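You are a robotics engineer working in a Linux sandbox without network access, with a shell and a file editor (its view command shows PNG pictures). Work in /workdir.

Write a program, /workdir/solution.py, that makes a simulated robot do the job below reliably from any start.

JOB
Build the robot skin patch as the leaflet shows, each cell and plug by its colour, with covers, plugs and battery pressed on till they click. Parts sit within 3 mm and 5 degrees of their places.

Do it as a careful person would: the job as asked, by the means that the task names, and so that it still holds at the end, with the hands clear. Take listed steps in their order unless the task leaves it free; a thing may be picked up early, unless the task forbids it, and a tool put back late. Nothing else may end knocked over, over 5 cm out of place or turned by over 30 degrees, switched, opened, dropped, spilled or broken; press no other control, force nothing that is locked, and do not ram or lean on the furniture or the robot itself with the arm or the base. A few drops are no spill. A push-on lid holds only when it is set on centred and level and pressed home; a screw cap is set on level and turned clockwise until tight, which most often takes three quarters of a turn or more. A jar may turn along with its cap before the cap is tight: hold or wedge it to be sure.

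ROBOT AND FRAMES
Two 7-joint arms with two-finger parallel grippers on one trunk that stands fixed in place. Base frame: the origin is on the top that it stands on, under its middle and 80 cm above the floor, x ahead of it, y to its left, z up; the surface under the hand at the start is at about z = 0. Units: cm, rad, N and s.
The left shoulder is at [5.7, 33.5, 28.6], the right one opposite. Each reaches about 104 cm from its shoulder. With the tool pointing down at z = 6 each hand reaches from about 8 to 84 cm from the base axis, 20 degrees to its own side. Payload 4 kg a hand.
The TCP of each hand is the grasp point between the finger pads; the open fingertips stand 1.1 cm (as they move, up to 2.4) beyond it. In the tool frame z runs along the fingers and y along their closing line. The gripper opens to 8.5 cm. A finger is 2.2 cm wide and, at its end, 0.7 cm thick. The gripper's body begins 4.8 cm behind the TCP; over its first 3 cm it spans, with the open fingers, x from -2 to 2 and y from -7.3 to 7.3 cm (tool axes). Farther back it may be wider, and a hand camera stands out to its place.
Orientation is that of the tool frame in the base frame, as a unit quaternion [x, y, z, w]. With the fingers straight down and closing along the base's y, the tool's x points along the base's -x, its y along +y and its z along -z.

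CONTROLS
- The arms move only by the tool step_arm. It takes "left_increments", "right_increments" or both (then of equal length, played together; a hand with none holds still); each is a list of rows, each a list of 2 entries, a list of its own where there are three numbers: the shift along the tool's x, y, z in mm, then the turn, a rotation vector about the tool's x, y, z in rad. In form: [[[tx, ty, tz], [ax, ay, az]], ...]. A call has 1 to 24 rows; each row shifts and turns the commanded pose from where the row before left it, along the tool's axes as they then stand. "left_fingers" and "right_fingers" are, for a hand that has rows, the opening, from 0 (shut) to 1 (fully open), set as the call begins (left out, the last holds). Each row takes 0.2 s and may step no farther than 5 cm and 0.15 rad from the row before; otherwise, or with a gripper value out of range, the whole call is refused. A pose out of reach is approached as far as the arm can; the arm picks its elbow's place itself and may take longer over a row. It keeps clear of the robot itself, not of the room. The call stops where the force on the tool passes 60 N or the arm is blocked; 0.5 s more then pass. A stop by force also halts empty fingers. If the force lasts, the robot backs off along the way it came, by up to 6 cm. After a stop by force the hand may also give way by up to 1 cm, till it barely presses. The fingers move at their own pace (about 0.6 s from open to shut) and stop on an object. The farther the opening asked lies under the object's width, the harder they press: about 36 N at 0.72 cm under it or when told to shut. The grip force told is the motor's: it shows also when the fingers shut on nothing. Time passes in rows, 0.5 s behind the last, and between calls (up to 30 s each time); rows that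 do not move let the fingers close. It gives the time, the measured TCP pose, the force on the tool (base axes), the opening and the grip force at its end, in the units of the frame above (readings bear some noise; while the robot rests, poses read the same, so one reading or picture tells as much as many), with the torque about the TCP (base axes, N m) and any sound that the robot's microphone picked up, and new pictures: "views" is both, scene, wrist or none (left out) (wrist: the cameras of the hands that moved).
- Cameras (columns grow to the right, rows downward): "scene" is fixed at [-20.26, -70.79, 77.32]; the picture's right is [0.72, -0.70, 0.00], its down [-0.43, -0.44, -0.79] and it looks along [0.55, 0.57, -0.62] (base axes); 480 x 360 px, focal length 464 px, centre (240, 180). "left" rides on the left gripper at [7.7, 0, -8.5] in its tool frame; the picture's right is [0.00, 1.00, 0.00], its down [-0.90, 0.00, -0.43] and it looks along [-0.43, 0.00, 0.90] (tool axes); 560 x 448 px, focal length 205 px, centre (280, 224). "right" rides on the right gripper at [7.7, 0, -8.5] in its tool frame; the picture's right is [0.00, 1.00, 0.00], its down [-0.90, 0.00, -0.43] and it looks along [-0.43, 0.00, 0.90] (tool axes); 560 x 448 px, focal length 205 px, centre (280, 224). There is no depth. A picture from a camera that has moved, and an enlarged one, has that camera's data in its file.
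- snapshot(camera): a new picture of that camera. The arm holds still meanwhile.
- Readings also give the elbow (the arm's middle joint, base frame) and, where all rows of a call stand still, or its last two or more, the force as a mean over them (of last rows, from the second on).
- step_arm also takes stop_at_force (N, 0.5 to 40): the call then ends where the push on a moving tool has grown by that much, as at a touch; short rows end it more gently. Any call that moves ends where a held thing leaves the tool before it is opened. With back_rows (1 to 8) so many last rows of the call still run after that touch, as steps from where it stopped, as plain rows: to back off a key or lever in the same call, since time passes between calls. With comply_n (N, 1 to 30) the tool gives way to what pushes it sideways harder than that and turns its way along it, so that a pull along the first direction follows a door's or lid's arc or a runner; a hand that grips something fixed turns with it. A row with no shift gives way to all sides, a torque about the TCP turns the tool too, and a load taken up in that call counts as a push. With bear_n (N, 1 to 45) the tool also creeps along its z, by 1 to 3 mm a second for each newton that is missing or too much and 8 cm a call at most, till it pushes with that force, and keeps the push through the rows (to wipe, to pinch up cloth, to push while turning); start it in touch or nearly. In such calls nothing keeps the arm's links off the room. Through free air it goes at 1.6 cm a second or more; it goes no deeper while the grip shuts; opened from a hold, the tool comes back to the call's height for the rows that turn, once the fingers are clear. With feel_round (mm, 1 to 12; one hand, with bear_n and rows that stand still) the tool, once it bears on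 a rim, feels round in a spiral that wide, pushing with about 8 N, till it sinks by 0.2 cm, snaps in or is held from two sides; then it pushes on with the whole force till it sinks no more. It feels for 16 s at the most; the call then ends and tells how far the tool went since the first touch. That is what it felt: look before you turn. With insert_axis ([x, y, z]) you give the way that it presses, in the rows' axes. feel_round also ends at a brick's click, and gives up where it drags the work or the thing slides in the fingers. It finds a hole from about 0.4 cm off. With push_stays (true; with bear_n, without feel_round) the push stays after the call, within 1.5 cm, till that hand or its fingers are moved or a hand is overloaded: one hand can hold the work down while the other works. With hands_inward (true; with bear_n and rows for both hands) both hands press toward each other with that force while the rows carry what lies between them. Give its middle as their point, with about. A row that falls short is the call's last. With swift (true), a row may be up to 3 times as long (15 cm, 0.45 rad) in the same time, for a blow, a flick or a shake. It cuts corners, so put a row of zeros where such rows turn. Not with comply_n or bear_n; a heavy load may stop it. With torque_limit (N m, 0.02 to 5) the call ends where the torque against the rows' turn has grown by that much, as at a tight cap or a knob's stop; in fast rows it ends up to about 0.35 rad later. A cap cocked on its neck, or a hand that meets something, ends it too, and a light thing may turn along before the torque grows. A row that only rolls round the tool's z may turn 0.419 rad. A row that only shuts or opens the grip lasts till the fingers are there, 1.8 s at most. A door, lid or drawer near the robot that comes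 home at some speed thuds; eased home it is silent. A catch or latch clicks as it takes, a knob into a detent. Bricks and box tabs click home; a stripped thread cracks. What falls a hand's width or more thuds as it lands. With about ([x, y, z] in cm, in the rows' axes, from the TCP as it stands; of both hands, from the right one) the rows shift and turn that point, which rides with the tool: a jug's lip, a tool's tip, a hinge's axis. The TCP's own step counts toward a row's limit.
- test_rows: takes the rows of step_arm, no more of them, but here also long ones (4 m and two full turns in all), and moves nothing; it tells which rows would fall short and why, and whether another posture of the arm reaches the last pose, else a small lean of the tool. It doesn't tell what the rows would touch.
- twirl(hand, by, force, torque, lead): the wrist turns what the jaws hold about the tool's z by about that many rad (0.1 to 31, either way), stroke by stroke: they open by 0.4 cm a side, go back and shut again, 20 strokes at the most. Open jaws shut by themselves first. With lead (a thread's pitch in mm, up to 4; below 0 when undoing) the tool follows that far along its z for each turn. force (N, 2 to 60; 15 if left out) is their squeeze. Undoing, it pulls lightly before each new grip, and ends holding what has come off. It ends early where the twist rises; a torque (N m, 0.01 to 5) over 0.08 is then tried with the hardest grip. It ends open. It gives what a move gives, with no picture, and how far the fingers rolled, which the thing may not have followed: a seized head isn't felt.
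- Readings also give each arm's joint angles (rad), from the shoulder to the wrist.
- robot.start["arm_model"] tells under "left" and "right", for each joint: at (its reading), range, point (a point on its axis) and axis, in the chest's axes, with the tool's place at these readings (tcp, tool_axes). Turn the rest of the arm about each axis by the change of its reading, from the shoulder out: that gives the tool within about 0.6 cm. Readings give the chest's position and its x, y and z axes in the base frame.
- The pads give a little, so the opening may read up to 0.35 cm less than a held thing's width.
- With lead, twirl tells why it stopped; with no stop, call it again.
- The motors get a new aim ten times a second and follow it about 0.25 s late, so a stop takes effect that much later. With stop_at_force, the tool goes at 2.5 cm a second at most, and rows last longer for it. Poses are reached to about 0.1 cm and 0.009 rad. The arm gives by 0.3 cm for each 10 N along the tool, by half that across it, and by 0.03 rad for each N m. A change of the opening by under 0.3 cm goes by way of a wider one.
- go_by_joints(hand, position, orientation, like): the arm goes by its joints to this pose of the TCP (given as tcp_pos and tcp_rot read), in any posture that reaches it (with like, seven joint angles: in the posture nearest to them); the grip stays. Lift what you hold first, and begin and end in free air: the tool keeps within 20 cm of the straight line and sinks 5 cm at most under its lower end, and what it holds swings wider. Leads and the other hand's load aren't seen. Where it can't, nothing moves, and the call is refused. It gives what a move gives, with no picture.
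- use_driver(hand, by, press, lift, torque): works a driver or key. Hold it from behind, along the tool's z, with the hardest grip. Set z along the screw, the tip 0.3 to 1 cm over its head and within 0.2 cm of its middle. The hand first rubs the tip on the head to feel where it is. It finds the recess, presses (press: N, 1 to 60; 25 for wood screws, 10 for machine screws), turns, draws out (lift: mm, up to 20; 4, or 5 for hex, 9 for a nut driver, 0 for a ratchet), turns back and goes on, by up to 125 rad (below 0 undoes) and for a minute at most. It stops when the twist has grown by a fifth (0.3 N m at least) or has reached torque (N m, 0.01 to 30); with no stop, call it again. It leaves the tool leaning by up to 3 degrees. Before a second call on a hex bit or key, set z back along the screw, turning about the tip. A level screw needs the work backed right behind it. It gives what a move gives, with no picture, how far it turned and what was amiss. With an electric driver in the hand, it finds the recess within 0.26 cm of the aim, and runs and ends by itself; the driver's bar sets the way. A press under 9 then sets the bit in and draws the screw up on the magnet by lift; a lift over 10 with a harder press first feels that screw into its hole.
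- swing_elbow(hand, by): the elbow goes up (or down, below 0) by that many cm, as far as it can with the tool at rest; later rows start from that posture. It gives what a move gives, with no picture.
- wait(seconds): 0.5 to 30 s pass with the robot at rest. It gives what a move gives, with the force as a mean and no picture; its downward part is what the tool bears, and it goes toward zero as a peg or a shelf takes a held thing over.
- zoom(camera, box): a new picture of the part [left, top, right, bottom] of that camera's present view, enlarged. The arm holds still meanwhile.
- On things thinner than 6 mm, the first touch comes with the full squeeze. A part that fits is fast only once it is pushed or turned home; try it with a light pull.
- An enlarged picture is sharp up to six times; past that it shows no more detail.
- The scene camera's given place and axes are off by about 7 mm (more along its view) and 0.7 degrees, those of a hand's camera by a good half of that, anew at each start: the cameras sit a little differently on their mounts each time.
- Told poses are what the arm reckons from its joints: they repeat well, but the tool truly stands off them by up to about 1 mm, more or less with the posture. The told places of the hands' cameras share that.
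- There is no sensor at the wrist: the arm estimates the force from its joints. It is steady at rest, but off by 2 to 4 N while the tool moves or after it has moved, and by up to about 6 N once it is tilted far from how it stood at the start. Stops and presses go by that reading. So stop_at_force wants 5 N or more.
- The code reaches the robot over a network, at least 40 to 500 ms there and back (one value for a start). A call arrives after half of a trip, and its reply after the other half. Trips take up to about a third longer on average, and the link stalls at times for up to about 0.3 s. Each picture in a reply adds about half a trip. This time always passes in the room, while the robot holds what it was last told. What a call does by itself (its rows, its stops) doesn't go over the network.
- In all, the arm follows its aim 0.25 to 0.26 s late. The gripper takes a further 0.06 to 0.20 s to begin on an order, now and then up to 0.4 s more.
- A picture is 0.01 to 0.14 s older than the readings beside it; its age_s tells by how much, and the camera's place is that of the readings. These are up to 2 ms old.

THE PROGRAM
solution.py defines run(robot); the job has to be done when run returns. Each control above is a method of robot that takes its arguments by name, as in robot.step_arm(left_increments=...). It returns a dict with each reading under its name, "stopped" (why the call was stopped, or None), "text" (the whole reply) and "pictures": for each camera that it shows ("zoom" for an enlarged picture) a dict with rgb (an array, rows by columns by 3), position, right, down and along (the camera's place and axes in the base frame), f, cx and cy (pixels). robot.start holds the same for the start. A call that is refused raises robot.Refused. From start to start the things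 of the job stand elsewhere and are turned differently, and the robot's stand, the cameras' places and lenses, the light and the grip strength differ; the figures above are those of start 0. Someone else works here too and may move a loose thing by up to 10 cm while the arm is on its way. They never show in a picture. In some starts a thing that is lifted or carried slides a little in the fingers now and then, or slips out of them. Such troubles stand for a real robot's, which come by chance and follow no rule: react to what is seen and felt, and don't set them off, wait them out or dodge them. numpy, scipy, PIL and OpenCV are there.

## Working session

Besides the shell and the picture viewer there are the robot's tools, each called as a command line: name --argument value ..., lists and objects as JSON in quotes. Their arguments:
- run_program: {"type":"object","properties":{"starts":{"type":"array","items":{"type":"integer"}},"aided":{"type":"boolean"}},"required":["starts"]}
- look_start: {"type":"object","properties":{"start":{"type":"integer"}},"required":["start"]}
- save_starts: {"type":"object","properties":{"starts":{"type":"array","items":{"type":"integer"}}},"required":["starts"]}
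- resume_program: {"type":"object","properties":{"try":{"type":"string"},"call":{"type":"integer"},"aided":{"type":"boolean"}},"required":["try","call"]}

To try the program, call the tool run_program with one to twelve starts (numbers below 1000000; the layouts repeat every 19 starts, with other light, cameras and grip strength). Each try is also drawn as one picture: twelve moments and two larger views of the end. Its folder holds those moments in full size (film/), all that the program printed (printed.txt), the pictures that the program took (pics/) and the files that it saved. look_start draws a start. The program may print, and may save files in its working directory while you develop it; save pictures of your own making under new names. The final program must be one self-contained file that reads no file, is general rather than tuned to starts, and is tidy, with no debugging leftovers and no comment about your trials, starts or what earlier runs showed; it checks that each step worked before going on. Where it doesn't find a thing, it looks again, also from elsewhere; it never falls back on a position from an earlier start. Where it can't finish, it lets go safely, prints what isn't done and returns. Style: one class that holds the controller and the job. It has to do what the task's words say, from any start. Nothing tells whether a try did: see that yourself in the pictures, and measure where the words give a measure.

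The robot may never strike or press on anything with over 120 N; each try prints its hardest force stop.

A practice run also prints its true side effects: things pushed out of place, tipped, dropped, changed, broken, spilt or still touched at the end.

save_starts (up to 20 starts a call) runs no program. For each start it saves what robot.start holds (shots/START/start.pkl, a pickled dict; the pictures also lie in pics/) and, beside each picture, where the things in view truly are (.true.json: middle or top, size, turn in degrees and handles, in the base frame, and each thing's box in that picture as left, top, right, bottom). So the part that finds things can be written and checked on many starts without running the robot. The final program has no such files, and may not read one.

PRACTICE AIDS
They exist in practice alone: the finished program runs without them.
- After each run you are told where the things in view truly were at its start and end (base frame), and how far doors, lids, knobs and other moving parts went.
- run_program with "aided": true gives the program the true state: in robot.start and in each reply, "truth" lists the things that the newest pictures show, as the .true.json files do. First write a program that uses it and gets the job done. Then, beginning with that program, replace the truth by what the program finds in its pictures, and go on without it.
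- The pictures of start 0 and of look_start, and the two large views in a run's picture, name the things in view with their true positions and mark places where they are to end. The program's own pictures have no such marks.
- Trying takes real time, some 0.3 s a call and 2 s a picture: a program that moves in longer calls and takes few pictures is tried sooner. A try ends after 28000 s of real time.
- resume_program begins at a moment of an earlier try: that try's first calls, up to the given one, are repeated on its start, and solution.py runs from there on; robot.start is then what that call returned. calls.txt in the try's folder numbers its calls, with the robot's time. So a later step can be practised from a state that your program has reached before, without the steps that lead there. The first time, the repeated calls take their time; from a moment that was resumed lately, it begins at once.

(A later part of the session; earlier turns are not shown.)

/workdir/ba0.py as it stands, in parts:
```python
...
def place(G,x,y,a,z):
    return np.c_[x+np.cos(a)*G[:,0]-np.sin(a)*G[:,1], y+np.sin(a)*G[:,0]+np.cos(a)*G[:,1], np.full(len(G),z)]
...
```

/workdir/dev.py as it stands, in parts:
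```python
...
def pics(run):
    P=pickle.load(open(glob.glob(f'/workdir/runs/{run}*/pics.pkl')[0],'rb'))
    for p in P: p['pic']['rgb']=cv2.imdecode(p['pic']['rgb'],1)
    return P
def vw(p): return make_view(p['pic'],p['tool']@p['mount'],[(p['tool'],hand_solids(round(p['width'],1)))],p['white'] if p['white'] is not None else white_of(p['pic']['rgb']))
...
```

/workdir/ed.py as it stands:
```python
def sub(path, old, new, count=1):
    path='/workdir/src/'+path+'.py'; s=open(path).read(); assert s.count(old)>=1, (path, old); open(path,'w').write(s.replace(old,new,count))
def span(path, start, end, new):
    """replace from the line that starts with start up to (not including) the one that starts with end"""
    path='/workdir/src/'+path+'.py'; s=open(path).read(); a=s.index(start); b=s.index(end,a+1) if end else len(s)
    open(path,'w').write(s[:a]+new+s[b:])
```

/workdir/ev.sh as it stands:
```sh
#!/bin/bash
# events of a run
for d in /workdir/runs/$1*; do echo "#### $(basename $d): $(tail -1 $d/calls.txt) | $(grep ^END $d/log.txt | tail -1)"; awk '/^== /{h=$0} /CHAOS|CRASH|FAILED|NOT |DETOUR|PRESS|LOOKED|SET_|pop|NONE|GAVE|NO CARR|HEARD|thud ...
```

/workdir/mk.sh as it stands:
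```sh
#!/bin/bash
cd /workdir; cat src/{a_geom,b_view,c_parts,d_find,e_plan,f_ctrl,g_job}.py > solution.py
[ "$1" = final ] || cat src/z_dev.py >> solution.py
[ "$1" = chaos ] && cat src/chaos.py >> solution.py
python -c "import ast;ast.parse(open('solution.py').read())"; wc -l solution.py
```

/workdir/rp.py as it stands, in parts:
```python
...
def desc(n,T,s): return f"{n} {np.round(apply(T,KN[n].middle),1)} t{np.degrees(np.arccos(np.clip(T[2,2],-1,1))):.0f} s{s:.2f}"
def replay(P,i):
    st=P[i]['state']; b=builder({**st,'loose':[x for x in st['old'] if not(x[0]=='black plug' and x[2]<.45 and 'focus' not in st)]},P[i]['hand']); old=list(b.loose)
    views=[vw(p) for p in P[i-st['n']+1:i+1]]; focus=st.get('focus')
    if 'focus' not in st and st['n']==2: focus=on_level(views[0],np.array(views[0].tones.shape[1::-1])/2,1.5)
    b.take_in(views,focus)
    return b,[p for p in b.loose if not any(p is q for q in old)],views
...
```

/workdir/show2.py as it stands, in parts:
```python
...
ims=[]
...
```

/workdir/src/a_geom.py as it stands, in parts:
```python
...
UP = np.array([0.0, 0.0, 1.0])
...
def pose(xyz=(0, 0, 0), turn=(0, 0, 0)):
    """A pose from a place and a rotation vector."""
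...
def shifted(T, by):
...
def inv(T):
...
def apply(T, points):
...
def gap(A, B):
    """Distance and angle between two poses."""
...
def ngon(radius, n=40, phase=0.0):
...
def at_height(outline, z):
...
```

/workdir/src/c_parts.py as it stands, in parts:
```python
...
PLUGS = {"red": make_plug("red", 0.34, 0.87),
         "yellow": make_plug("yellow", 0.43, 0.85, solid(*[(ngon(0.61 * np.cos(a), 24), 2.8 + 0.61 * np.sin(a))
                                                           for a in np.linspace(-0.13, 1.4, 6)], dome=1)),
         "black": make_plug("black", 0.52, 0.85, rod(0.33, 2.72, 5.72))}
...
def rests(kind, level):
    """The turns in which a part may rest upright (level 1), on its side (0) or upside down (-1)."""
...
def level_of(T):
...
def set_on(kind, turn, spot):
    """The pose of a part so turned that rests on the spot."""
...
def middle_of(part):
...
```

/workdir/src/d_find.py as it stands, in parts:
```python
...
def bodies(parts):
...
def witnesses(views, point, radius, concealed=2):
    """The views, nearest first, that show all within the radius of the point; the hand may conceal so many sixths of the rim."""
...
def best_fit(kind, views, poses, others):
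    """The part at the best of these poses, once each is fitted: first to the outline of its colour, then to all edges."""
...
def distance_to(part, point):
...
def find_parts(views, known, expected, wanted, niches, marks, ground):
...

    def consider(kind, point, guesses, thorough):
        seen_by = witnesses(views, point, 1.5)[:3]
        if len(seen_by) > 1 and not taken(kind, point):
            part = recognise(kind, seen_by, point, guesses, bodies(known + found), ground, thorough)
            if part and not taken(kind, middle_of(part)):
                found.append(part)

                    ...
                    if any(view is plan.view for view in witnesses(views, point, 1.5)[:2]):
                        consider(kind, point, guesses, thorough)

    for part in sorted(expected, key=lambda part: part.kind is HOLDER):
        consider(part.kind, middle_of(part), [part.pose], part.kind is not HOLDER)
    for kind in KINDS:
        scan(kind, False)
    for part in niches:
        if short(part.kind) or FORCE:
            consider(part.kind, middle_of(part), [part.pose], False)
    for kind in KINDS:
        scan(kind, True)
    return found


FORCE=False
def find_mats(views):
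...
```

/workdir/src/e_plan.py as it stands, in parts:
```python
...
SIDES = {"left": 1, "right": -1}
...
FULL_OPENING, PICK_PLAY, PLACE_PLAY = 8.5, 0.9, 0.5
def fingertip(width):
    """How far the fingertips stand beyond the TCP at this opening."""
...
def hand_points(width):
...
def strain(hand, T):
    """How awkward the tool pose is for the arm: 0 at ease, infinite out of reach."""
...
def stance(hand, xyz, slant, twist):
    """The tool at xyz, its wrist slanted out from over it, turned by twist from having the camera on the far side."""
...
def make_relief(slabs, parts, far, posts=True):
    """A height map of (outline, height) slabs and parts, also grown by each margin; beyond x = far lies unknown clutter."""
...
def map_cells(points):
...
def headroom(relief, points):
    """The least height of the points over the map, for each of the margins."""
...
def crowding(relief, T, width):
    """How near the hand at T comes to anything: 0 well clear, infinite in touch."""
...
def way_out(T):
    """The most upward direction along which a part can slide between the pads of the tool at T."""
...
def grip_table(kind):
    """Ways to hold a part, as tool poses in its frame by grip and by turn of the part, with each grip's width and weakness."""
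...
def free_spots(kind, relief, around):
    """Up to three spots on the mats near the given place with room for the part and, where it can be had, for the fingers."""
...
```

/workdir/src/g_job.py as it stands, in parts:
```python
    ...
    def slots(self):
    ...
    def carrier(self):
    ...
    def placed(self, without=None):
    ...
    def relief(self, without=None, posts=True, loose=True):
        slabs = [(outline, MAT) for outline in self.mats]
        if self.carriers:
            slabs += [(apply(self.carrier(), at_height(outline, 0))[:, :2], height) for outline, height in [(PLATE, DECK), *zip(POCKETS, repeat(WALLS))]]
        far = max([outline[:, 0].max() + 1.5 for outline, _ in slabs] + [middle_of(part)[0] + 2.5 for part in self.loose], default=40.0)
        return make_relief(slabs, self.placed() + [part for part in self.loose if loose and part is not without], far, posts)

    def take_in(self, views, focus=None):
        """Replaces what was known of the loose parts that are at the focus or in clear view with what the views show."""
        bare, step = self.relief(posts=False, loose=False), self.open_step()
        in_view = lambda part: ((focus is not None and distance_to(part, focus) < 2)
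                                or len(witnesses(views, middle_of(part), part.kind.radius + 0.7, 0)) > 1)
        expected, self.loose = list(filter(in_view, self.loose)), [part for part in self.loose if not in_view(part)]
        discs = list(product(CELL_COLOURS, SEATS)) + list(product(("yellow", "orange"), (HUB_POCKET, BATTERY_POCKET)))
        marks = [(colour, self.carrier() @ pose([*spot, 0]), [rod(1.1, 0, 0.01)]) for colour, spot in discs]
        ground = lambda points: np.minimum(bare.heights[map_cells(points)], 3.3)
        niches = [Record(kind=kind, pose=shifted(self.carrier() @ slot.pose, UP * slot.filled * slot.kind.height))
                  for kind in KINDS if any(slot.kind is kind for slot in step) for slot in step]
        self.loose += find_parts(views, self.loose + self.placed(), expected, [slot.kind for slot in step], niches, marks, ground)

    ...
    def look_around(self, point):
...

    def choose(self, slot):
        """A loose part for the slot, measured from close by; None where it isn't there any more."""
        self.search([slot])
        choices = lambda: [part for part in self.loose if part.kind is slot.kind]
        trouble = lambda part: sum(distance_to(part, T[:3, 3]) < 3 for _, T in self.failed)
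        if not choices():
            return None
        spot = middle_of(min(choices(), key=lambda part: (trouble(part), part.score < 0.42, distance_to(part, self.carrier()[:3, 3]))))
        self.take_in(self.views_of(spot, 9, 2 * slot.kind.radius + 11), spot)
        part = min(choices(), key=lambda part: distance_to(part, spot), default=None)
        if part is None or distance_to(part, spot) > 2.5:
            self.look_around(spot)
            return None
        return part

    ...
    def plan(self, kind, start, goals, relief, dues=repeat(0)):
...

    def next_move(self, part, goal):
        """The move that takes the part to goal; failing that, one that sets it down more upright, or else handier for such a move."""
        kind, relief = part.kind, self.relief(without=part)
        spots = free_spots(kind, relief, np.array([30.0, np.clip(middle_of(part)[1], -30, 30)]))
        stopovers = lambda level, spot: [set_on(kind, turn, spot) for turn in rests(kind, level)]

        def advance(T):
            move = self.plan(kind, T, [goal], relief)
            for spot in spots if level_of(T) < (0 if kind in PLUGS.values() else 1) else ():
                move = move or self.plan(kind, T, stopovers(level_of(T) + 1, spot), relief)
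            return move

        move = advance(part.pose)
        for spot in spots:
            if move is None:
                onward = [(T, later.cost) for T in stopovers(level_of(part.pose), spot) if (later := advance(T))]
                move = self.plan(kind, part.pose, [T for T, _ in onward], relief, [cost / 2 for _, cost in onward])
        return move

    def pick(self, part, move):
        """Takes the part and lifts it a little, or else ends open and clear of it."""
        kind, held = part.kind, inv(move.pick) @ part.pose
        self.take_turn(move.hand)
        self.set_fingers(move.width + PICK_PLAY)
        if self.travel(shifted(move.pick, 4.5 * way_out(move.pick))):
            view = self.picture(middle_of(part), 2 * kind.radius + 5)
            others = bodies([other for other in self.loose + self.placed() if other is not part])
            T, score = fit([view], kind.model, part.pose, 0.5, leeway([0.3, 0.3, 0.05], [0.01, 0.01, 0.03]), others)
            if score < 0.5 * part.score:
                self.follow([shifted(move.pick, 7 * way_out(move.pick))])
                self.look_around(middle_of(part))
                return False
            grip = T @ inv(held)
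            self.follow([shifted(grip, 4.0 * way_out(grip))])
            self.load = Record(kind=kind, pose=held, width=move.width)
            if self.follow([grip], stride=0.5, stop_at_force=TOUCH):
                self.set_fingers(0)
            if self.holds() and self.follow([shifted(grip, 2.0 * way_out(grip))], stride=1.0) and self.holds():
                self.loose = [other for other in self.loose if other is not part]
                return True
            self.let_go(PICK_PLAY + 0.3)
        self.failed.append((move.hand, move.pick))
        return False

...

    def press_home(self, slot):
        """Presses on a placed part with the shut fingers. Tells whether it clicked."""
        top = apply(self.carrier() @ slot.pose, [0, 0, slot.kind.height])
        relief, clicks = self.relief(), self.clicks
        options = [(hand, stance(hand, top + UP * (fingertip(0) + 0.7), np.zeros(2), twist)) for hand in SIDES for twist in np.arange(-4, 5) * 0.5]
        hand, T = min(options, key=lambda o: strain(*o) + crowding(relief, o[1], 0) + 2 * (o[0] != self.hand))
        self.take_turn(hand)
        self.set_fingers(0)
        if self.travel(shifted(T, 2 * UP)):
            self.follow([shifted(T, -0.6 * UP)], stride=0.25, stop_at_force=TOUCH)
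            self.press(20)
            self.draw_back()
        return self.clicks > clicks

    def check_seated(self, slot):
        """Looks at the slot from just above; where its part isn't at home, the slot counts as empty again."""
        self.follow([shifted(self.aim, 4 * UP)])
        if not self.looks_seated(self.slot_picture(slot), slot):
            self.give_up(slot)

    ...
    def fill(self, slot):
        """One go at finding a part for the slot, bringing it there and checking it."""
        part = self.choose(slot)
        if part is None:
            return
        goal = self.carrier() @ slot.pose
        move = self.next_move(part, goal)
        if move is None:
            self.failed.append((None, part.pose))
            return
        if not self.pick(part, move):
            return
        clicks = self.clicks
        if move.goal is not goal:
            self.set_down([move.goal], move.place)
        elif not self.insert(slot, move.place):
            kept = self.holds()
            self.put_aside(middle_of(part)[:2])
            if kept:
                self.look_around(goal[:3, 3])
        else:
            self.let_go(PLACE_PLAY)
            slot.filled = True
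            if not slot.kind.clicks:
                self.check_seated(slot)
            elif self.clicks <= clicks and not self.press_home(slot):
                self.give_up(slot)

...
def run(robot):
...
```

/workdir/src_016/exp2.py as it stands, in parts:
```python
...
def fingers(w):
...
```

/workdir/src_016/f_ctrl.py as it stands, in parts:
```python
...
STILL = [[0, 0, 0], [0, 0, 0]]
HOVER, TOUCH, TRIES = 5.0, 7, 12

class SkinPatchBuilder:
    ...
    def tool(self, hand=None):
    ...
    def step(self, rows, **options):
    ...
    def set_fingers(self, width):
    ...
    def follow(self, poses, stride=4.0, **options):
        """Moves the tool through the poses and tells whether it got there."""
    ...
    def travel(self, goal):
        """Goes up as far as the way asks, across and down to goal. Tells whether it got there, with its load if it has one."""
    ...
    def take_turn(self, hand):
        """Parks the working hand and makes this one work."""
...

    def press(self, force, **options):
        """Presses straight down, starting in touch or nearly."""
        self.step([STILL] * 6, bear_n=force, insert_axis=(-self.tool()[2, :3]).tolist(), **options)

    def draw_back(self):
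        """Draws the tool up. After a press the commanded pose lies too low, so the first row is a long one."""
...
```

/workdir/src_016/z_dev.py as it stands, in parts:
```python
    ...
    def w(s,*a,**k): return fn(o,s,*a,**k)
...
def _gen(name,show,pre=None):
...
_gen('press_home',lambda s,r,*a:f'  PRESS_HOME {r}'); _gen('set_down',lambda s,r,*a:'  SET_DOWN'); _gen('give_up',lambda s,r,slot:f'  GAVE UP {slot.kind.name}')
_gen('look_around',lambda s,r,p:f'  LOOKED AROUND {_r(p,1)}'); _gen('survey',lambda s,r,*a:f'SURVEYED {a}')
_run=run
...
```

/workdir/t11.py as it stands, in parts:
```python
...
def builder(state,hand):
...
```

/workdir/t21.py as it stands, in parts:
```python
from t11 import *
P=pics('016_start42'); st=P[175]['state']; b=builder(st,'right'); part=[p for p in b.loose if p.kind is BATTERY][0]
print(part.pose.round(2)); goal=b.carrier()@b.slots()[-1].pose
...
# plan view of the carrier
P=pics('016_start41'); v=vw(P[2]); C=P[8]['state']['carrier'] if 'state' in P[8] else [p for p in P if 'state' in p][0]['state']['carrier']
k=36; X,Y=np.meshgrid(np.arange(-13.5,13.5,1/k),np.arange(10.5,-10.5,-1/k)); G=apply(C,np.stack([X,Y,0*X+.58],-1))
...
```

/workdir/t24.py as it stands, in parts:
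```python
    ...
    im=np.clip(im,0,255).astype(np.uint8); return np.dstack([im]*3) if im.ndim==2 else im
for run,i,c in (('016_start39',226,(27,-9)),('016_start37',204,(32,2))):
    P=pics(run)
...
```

View /workdir/v.png

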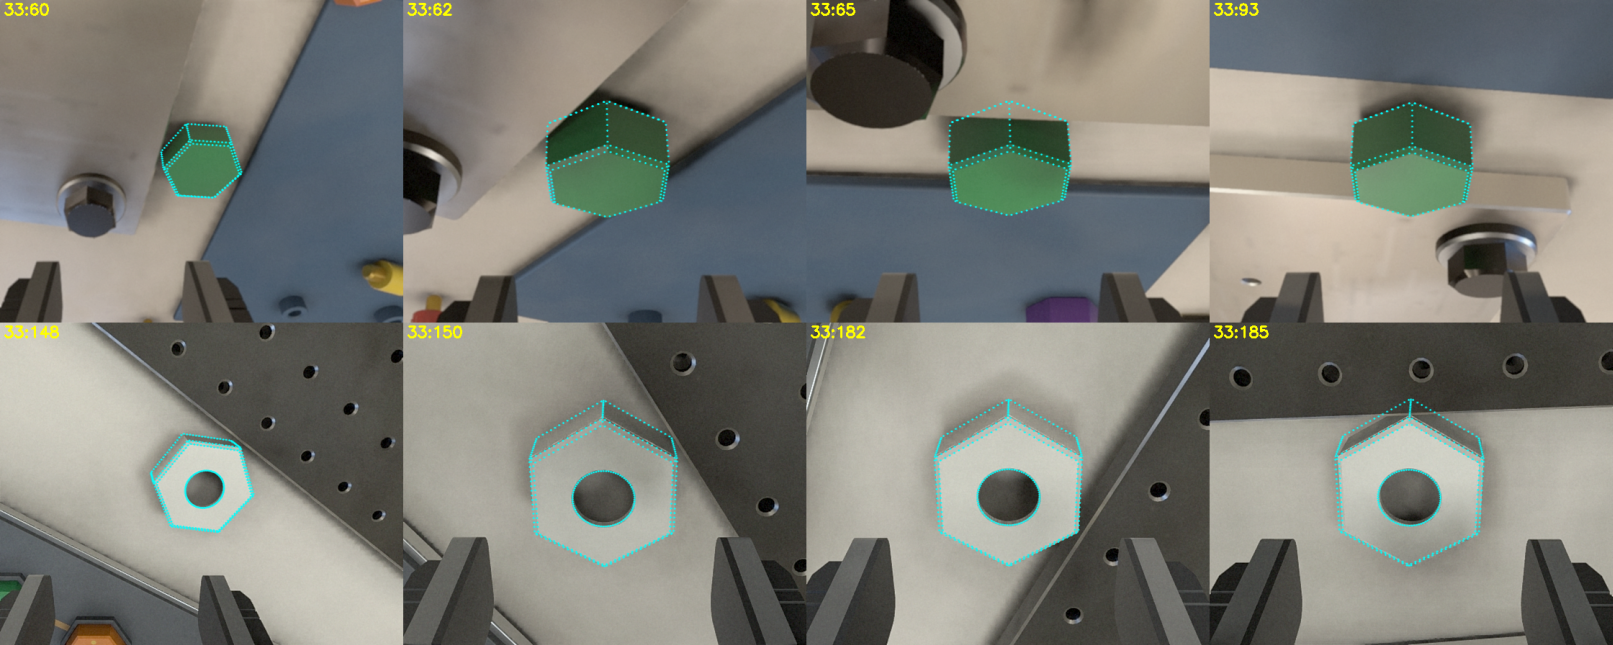

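```bash
cd /workdir && export OMP_NUM_THREADS=1; sed -i 's/^FORCE=False/FORCE=True/' src/d_find.py; (time python rp.py 016_start36 016_start40 016_start37 016_start34 016_start31:/2 016_start32:/2 016_start33 016_start38) > tmp/rp1.txt 2>&1; sed -i 's/^FORCE=True/FORCE=False/' src/d_find.py; cut -c1-260 tmp/rp1.txt
```

```text
016_start36 n=26 cpu 51 max 10
016_start40 43 n2 +['green cell [26.7  9.4  1.4] t34 s0.46'] -['green cell [26.7  9.3  1.5] t105 s0.35']
016_start40 52 n2 +['green cell [26.7  9.4  1.4] t34 s0.61'] -['green cell [26.7  9.4  1.4] t146 s0.62']
016_start40 137 n2 +['hub [ 29.4 -13.9   1.8] t3 s0.35'] -[]
016_start40 142 n2 +['hub [ 29.1 -13.7   1.5] t16 s0.35'] -[]
016_start40 144 n2 +['holder [ 22.2 -13.8   1.8] t0 s0.27'] -['holder [ 21.1 -15.1   2.4] t0 s0.25']
016_start40 180 n2 +['black plug [ 32.3 -14.5   3.6] t13 s0.35'] -[]
016_start40 n=40 cpu 102 max 9
016_start37 34 n2 +['green cell [29.7  3.2  2.2] t3 s0.44'] -[]
016_start37 177 n2 +['hub [32.6 -4.4  2.6] t13 s0.35'] -[]
016_start37 204 n2 +['black plug [35.3  2.6  2.1] t86 s0.42', 'red plug [28.9 -4.1  3.1] t1 s0.36'] -[]
016_start37 209 n5 +['black plug [35.2  2.9  1.4] t83 s0.45', 'red plug [28.7 -4.   3.4] t7 s0.40'] -[]
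016_start37 214 n5 +['black plug [35.4  2.5  2.1] t94 s0.42', 'red plug [29.3 -4.3  4. ] t1 s0.42'] -[]
016_start37 219 n5 +['red plug [29.2 -4.9  3.7] t3 s0.36'] -[]
016_start37 n=47 cpu 177 max 23
016_start34 n=39 cpu 101 max 14
016_start31 170 n5 +['cover [30.8  4.1  4.2] t4 s0.56'] -[]
016_start31 180 n5 +['cover [30.9  4.2  4.2] t2 s0.49'] -[]
016_start31 190 n5 +['cover [30.6  4.1  4. ] t0 s0.53'] -[]
016_start31 200 n5 +['cover [31.   4.1  4.3] t2 s0.48'] -[]
016_start31 n=21 cpu 103 max 11
016_start32 73 n2 +['green cell [36.4  2.   2. ] t3 s0.45'] -[]
016_start32 124 n5 +['green cell [36.5  2.   2.1] t6 s0.48'] -[]
016_start32 144 n5 +['green cell [36.4  2.   2.1] t2 s0.44'] -[]
016_start32 163 n2 +['cover [31.5 -0.6  2.4] t1 s0.58'] -[]
016_start32 186 n2 +['cover [ 30.4 -17.9   2. ] t144 s0.56'] -['cover [ 30.4 -17.9   1.9] t34 s0.56']
016_start32 201 n2 +['cover [ 30.1 -24.1   1.6] t179 s0.63'] -['cover [ 30.1 -24.1   1.6] t0 s0.59']
016_start32 n=21 cpu 122 max 26
016_start33 130 n2 +['cover [ 34.7 -14.6   2.8] t169 s0.64'] -['cover [ 34.7 -14.6   2.7] t12 s0.50']
016_start33 144 n2 +['cover [ 32.9 -28.4   1.5] t180 s0.64', 'holder [ 20.8 -21.6   1.8] t0 s0.31'] -['cover [ 32.8 -28.4   1.5] t0 s0.58', 'holder [ 21.5 -21.4   2.4] t0 s0.29']
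016_start33 n=48 cpu 147 max 18
016_start38 n=28 cpu 77 max 11

real	7m38.661s
user	14m43.652s
sys	0m1.133s
```

```bash
cd /workdir && export OMP_NUM_THREADS=1; cat > t26.py <<'E'
from rp import *
def go(run):
    P=pics(run); out=[]
    for i,p in enumerate(P):
        if 'state' not in p or not p['state']['slots'][14][2]: continue
        b=builder(p['state'],p['hand']); views=[vw(q) for q in P[i-p['state']['n']+1:i+1]]
        for slot in b.steps[3]:
            T=b.carrier()@slot.pose; w=witnesses(views,T[:3,3]+2*UP,1.5)[:3]
            if len(w)<2: continue
            o=bodies(b.placed(slot)); r=best_fit(slot.kind,w,[T],o)
            out.append(f"{slot.filled} {slot.kind.colour} {r.real} s{r.score:.2f} e{r.evidence:.0f} d{gap(r.pose,T)[0]:.2f} t{np.degrees(np.arccos(r.pose[2,2])):.0f} {run[-2:]}:{i} dist {np.linalg.norm(w[0].eye-T[:3,3]):.0f}")
    return out
if __name__=='__main__':
    with Pool(2) as p: R=sum(p.map(go,['016_start%d'%i for i in (33,34,36,37,38,40,42)]+['015_start%d'%i for i in (20,24,25,26,27,30)]),[])
    print('\n'.join(sorted(r for r in R if 'True' in r))); print(len(R))
E
python t26.py; python show2.py 0.8 016_start40:42,43,51,52,53,54
```

```text
False black True s0.35 e18 d0.85 t13 40:180 dist 28
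False red True s0.36 e10 d0.92 t1 37:204 dist 29
False red True s0.36 e11 d0.71 t3 37:219 dist 31
False red True s0.40 e15 d0.75 t7 37:209 dist 31
False red True s0.42 e32 d0.60 t1 37:214 dist 32
True red True s0.39 e20 d0.55 t13 34:186 dist 26
True red True s0.42 e22 d0.53 t8 40:180 dist 28
True red True s0.43 e29 d0.21 t2 36:152 dist 29
True red True s0.50 e34 d0.32 t3 40:182 dist 19
True red True s0.51 e40 d0.22 t3 33:211 dist 35
True yellow False s0.34 e15 d0.71 t15 37:204 dist 28
True yellow True s0.35 e19 d0.15 t5 37:219 dist 31
True yellow True s0.38 e25 d0.86 t18 37:209 dist 30
True yellow True s0.41 e45 d0.32 t1 37:214 dist 32
True yellow True s0.47 e45 d0.27 t1 34:186 dist 25
25
```

View /workdir/v.png

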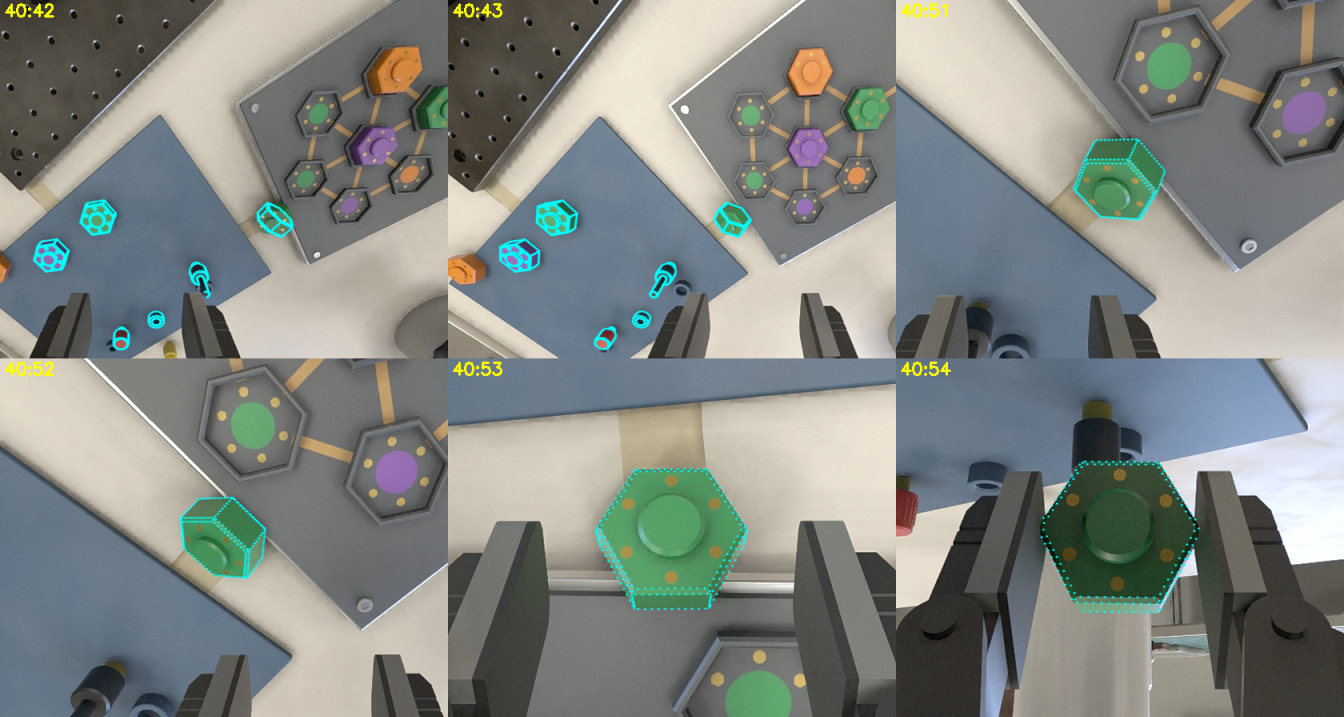

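```bash
cd /workdir && export OMP_NUM_THREADS=1; sed -i 's/d{gap(r.pose,T)\[0\]:.2f}/d{np.round(middle_of(r)-apply(T,slot.kind.middle),2)}/' t26.py; python t26.py
```

```text
False black True s0.35 e18 d[-0.08 -0.39 -0.31] t13 40:180 dist 28
False red True s0.36 e10 d[ 0.15  0.27 -0.87] t1 37:204 dist 29
False red True s0.36 e11 d[ 0.52 -0.51 -0.21] t3 37:219 dist 31
False red True s0.40 e15 d[-0.12  0.35 -0.51] t7 37:209 dist 31
False red True s0.42 e32 d[0.57 0.09 0.1 ] t1 37:214 dist 32
True red True s0.39 e20 d[-0.02  0.1   0.17] t13 34:186 dist 26
True red True s0.42 e22 d[-0.03  0.18  0.3 ] t8 40:180 dist 28
True red True s0.43 e29 d[ 0.12 -0.06  0.17] t2 36:152 dist 29
True red True s0.50 e34 d[0.04 0.02 0.31] t3 40:182 dist 19
True red True s0.51 e40 d[0.05 0.06 0.21] t3 33:211 dist 35
True yellow False s0.34 e15 d[0.08 0.14 0.28] t15 37:204 dist 28
True yellow True s0.35 e19 d[ 0.18  0.13 -0.02] t5 37:219 dist 31
True yellow True s0.38 e25 d[-0.04  0.21  0.41] t18 37:209 dist 30
True yellow True s0.41 e45 d[0.17 0.   0.28] t1 37:214 dist 32
True yellow True s0.47 e45 d[ 0.   -0.07  0.25] t1 34:186 dist 25
25
```

```bash
cd /workdir && cat > e10.py <<'E'
from ed import *
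sub('d_find','def consider(kind, point, guesses, thorough):','def consider(kind, point, guesses, thorough, within=np.inf):')
sub('d_find','if part and not taken(kind, middle_of(part)):','if part and distance_to(part, point) < within and not taken(kind, middle_of(part)):')
sub('d_find','''        if short(part.kind) or FORCE:
            consider(part.kind, middle_of(part), [part.pose], False)''','''        if short(part.kind):
            consider(part.kind, middle_of(part), [part.pose], False, part.kind.radius / 3)''')
sub('d_find','FORCE=False\n','')
sub('g_job','if any(slot.kind is kind for slot in step) for slot in step]','if len(step) > 1 and any(slot.kind is kind for slot in step) for slot in step]')
sub('z_dev','>3300','>4500')
sub('chaos','_P=0.22','_P=0.16')
E
python e10.py; export OMP_NUM_THREADS=1; cat > t27.py <<'E'
from rp import *
for run,i,name in (('016_start37',191,'red plug'),('016_start37',204,'black plug'),('016_start41',148,'hub'),('016_start42',175,'battery'),('016_start39',226,'cover'),('016_start31',153,'cover'),('016_start32',163,'cover'),('016_start32',73,'green cell')):
    b,new,_=replay(pics(run),i); part=min([p for p in new if p.kind.name==name],key=lambda p:distance_to(p,b.carrier()[:3,3]))
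    slot=[s for s in b.slots() if s.kind is part.kind and not s.filled][0]; goal=b.carrier()@slot.pose; out=[desc(name,part.pose,part.score)]
    for k in range(4):
        t=time.time(); m=b.next_move(part,goal)
        if not m: out.append('NONE'); break
        out.append(f"{m.hand[0]} c{m.cost:.1f} w{m.width:.1f} tilts {np.degrees(np.arccos(-m.pick[2,2])):.0f}/{np.degrees(np.arccos(-m.place[2,2])):.0f} >{level_of(m.goal)} ({time.time()-t:.0f}s)")
        if m.goal is goal: break
        part.pose=m.goal
    print(run,' | '.join(out),flush=True)
E
python t27.py
```

```text
016_start37 red plug [32.9 18.4  0.8] t97 s0.43 | l c6.9 w2.7 tilts 16/15 >0 (1s) | l c4.3 w1.7 tilts 27/63 >1 (0s)
016_start37 black plug [35.3  2.6  2.1] t86 s0.42 | NONE
016_start41 hub [ 25.2 -26.4   1.8] t31 s0.66 | NONE
016_start42 battery [ 22.9 -38.7   2. ] t91 s0.64 | r c8.1 w4.4 tilts 26/27 >0 (2s) | l c8.1 w4.4 tilts 54/36 >1 (0s) | l c2.7 w3.0 tilts 0/0 >1 (0s)
016_start39 cover [ 30.3 -11.5   1.3] t172 s0.58 | r c4.7 w4.2 tilts 33/59 >0 (1s) | r c4.1 w4.2 tilts 59/36 >1 (0s) | r c2.3 w4.2 tilts 0/0 >1 (0s)
016_start31 cover [30.9  4.1  4.2] t1 s0.44 | r c1.0 w4.2 tilts 1/0 >1 (0s)
016_start32 cover [31.5 -0.6  2.4] t1 s0.58 | r c1.1 w4.2 tilts 1/0 >1 (1s)
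016_start32 green cell [36.4  2.   2. ] t3 s0.45 | l c2.5 w3.0 tilts 3/0 >1 (1s)
```

```bash
cd /workdir && export OMP_NUM_THREADS=1; cat > t28.py <<'E'
from rp import *
for run,i,name in (('016_start37',204,'black plug'),('016_start41',148,'hub')):
    b,new,_=replay(pics(run),i); part=[p for p in new if p.kind.name==name][0]; pickle.dump((b.carriers,b.mats,[(p.kind.name,p.pose) for p in b.placed()],part.pose),open(f'tmp/{run}.pkl','wb'))
    rel=b.relief(without=part); tb=grip_table(part.kind); tools=part.pose@tb.grips
    print(name,apply(inv(b.carrier()),middle_of(part)),part.pose[:3,:3].round(2).tolist())
    for hand in SIDES:
        ok=tools[...,2,2]<-.3; st=np.full(ok.shape,np.inf); st[ok]=strain(hand,tools[ok]); idx=np.argwhere(st<8)
        idx=idx[np.random.default_rng(0).permutation(len(idx))[:1500]]
        res=[(headroom(rel,apply(tools[r,c],hand_points(round(tb.widths[r]+PICK_PLAY,1))[0]))[0],headroom(rel,apply(tools[r,c],hand_points(round(tb.widths[r]+PICK_PLAY,1))[1]))[2],headroom(rel,apply(tools[r,c],hand_points(round(tb.widths[r]+.4,1))[0]))[0],st[r,c],tb.weakness[r],tb.widths[r]) for r,c in idx]
        print(hand,len(idx),np.round(sorted(res,key=lambda r:-min(r[:2]))[:3],2).tolist(),np.round(sorted(res,key=lambda r:-min(r[1:3]))[:2],2).tolist())
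E
python t28.py
```

```text
black plug [2.16115893 5.52423007 0.67664937] [[0.07, -0.24, -0.97], [0.02, 0.97, -0.24], [1.0, 0.0, 0.07]]
left 1500 [[-0.63, 0.04, -0.64, 0.57, 1.32, 1.7], [-0.63, 0.06, -0.64, 0.57, 1.21, 1.7], [-0.63, 0.09, -0.64, 0.28, 1.71, 1.7]] [[-0.63, 0.04, -0.64, 0.57, 1.32, 1.7], [-0.63, 0.06, -0.64, 0.57, 1.21, 1.7]]
right 1500 [[-0.63, -0.33, -0.64, 1.52, 1.46, 1.7], [-0.63, -0.33, -0.64, 2.22, 1.46, 1.7], [-0.63, 0.04, -0.64, 0.25, 1.32, 1.7]] [[-0.63, -0.33, -0.64, 2.22, 1.46, 1.7], [-0.63, -0.33, -0.64, 1.52, 1.46, 1.7]]
hub [13.77956877  2.56160529  0.35722202] [[-0.03, 1.0, -0.02], [-0.86, -0.04, -0.51], [-0.51, 0.01, 0.86]]
left 0 [] []
right 1500 [[-0.13, 1.99, -0.07, 0.8, 2.74, 4.0], [-0.14, 1.98, -0.08, 2.12, 2.13, 4.0], [-0.14, 1.97, -0.08, 0.99, 2.3, 4.0]] [[-0.13, 1.99, -0.07, 0.8, 2.74, 4.0], [-0.14, 1.98, -0.08, 2.12, 2.13, 4.0]]
```

```bash
cd /workdir && cat > e11.py <<'E'
from ed import *
span('g_job','    def next_move(','    def pick(','''    def next_move(self, part, goal):
        """The move that takes the part to goal; failing that, one that sets it down more upright, or else handier for such a move.
        In the last resort the fingertips may graze what is beside the part."""
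        kind, relief = part.kind, self.relief(without=part)
        spots = free_spots(kind, relief, np.array([30.0, np.clip(middle_of(part)[1], -30, 30)]))
        stopovers = lambda level, spot: [set_on(kind, turn, spot) for turn in rests(kind, level)]

        def advance(T):
            move = self.plan(kind, T, [goal], relief)
            for spot in spots if level_of(T) < (0 if kind in PLUGS.values() else 1) else ():
                move = move or self.plan(kind, T, stopovers(level_of(T) + 1, spot), relief)
            return move

        move = advance(part.pose)
        for spot in spots:
            if move is None:
                onward = [(T, later.cost / 2) for T in stopovers(level_of(part.pose), spot) if (later := advance(T))]
                for room in (relief, Record(far=relief.far, grown=relief.grown - GRAZE)) if onward else ():
                    move = move or self.plan(kind, part.pose, [T for T, _ in onward], room, [due for _, due in onward])
        return move

''')
sub('g_job','if self.follow([grip], stride=0.5, stop_at_force=TOUCH):','if self.follow([grip], stride=0.5, stop_at_force=TOUCH) or gap(self.tool(), grip)[0] < GRAZE:')
sub('g_job','''self.follow([shifted(grip, 2.0 * way_out(grip))], stride=1.0)''','''self.follow([shifted(self.aim, 2.0 * way_out(grip))], stride=1.0)''')
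sub('f_ctrl','HOVER, TOUCH, TRIES = 5.0, 7, 12','HOVER, GRAZE, TOUCH, TRIES = 5.0, 0.4, 7, 12')
span('g_job','    def press_home(','    def check_seated','''    def touch(self, top, relief):
        """Lays the shut fingers on this point from above. Tells whether they got there."""
        options = [(hand, stance(hand, top + UP * (fingertip(0) + 0.7), np.zeros(2), twist)) for hand in SIDES for twist in np.arange(-8, 9) * 0.25]
        hand, T = min(options, key=lambda o: 2 * (o[0] != self.hand) + strain(*o) + min(crowding(relief, shifted(o[1], -0.6 * UP), 0), 5))
        self.take_turn(hand)
        self.set_fingers(0)
        if not self.travel(shifted(T, 2 * UP)):
            return False
        self.follow([shifted(T, -1.0 * UP)], stride=0.25, stop_at_force=TOUCH)
        return True

    def press_home(self, slot):
        """Presses on a placed part with the shut fingers. Tells whether it clicked."""
        clicks = self.clicks
        if self.touch(apply(self.carrier() @ slot.pose, slot.kind.height * UP), self.relief(slot)):
            self.press(20)
            self.draw_back()
        return self.clicks > clicks

    def nudge(self, part):
        """Draws a part that the fingers can't get round toward lower ground, with the fingertips on top of it."""
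        relief, body, middle = self.relief(without=part), part.kind.body, middle_of(part)
        rises = part.pose[2, :3] @ body.normals.T
        top = middle + UP * ((body.offsets - body.normals @ part.kind.middle)[rises > 0.1] / rises[rises > 0.1]).min()
        outline = apply(part.pose, part.kind.corners)
        climb = lambda way: np.mean([relief.heights[map_cells(outline + far * way)] for far in (1, 2, 3)])
        ways = sorted(at_height(ngon(1, 12), 0), key=climb)
        if self.touch(top, relief):
            stroke = [(3 * ways[self.trouble(part) % 4] @ self.tool()[:3, :3]).tolist(), [0, 0, 0]]
            self.press(TOUCH, [stroke] * 9)
            self.draw_back()
        self.look_around(middle)

''')
sub('f_ctrl','''    def press(self, force, **options):
        """Presses straight down, starting in touch or nearly."""
        self.step([STILL] * 6,''','''    def press(self, force, rows=(STILL,) * 6, **options):
        """Presses straight down, starting in touch or nearly."""
        self.step(list(rows),''')
sub('g_job','''            self.failed.append((None, part.pose))
            return
''','''            self.nudge(part)
            self.failed.append((None, part.pose))
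            return
''')
sub('g_job','''        trouble = lambda part: sum(distance_to(part, T[:3, 3]) < 3 for _, T in self.failed)
''','')
sub('g_job','(trouble(part), part.score','(self.trouble(part), part.score')
sub('g_job','''    def choose(self''','''    def trouble(self, part):
        """How often a part in this place could not be picked."""
        return sum(distance_to(part, T[:3, 3]) < 3 for _, T in self.failed)

    def choose(self''')
sub('g_job','''return make_relief(slabs, self.placed() + [''','''return make_relief(slabs, self.placed(without) + [''')
sub('z_dev',"_gen('look_around'","_gen('nudge',lambda s,r,*a:'  NUDGED'); _gen('look_around'")
E
python e11.py; export OMP_NUM_THREADS=1; sed -i "s/('016_start37',191,'red plug'),//; s/,('016_start42',175.*)):/):/" t27.py; python t27.py; sed -i 's/DETOUR|/DETOUR|NUDG|/' ev.sh
```

```text
016_start37 black plug [35.3  2.6  2.1] t86 s0.42 | NONE
016_start41 hub [ 25.2 -26.4   1.8] t31 s0.66 | r c3.3 w4.0 tilts 32/9 >1 (2s) | r c1.4 w4.0 tilts 9/9 >1 (0s)
```

```bash
cd /workdir && ./mk.sh chaos && python lint.py | head
```

```text
1632 solution.py
undefined ground in with_landed
undefined kind in with_landed
undefined thorough in with_landed
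undefined ground in consider
undefined taken in consider
undefined known in consider
undefined views in consider
undefined found in consider
undefined ground in scan
undefined short in scan
```

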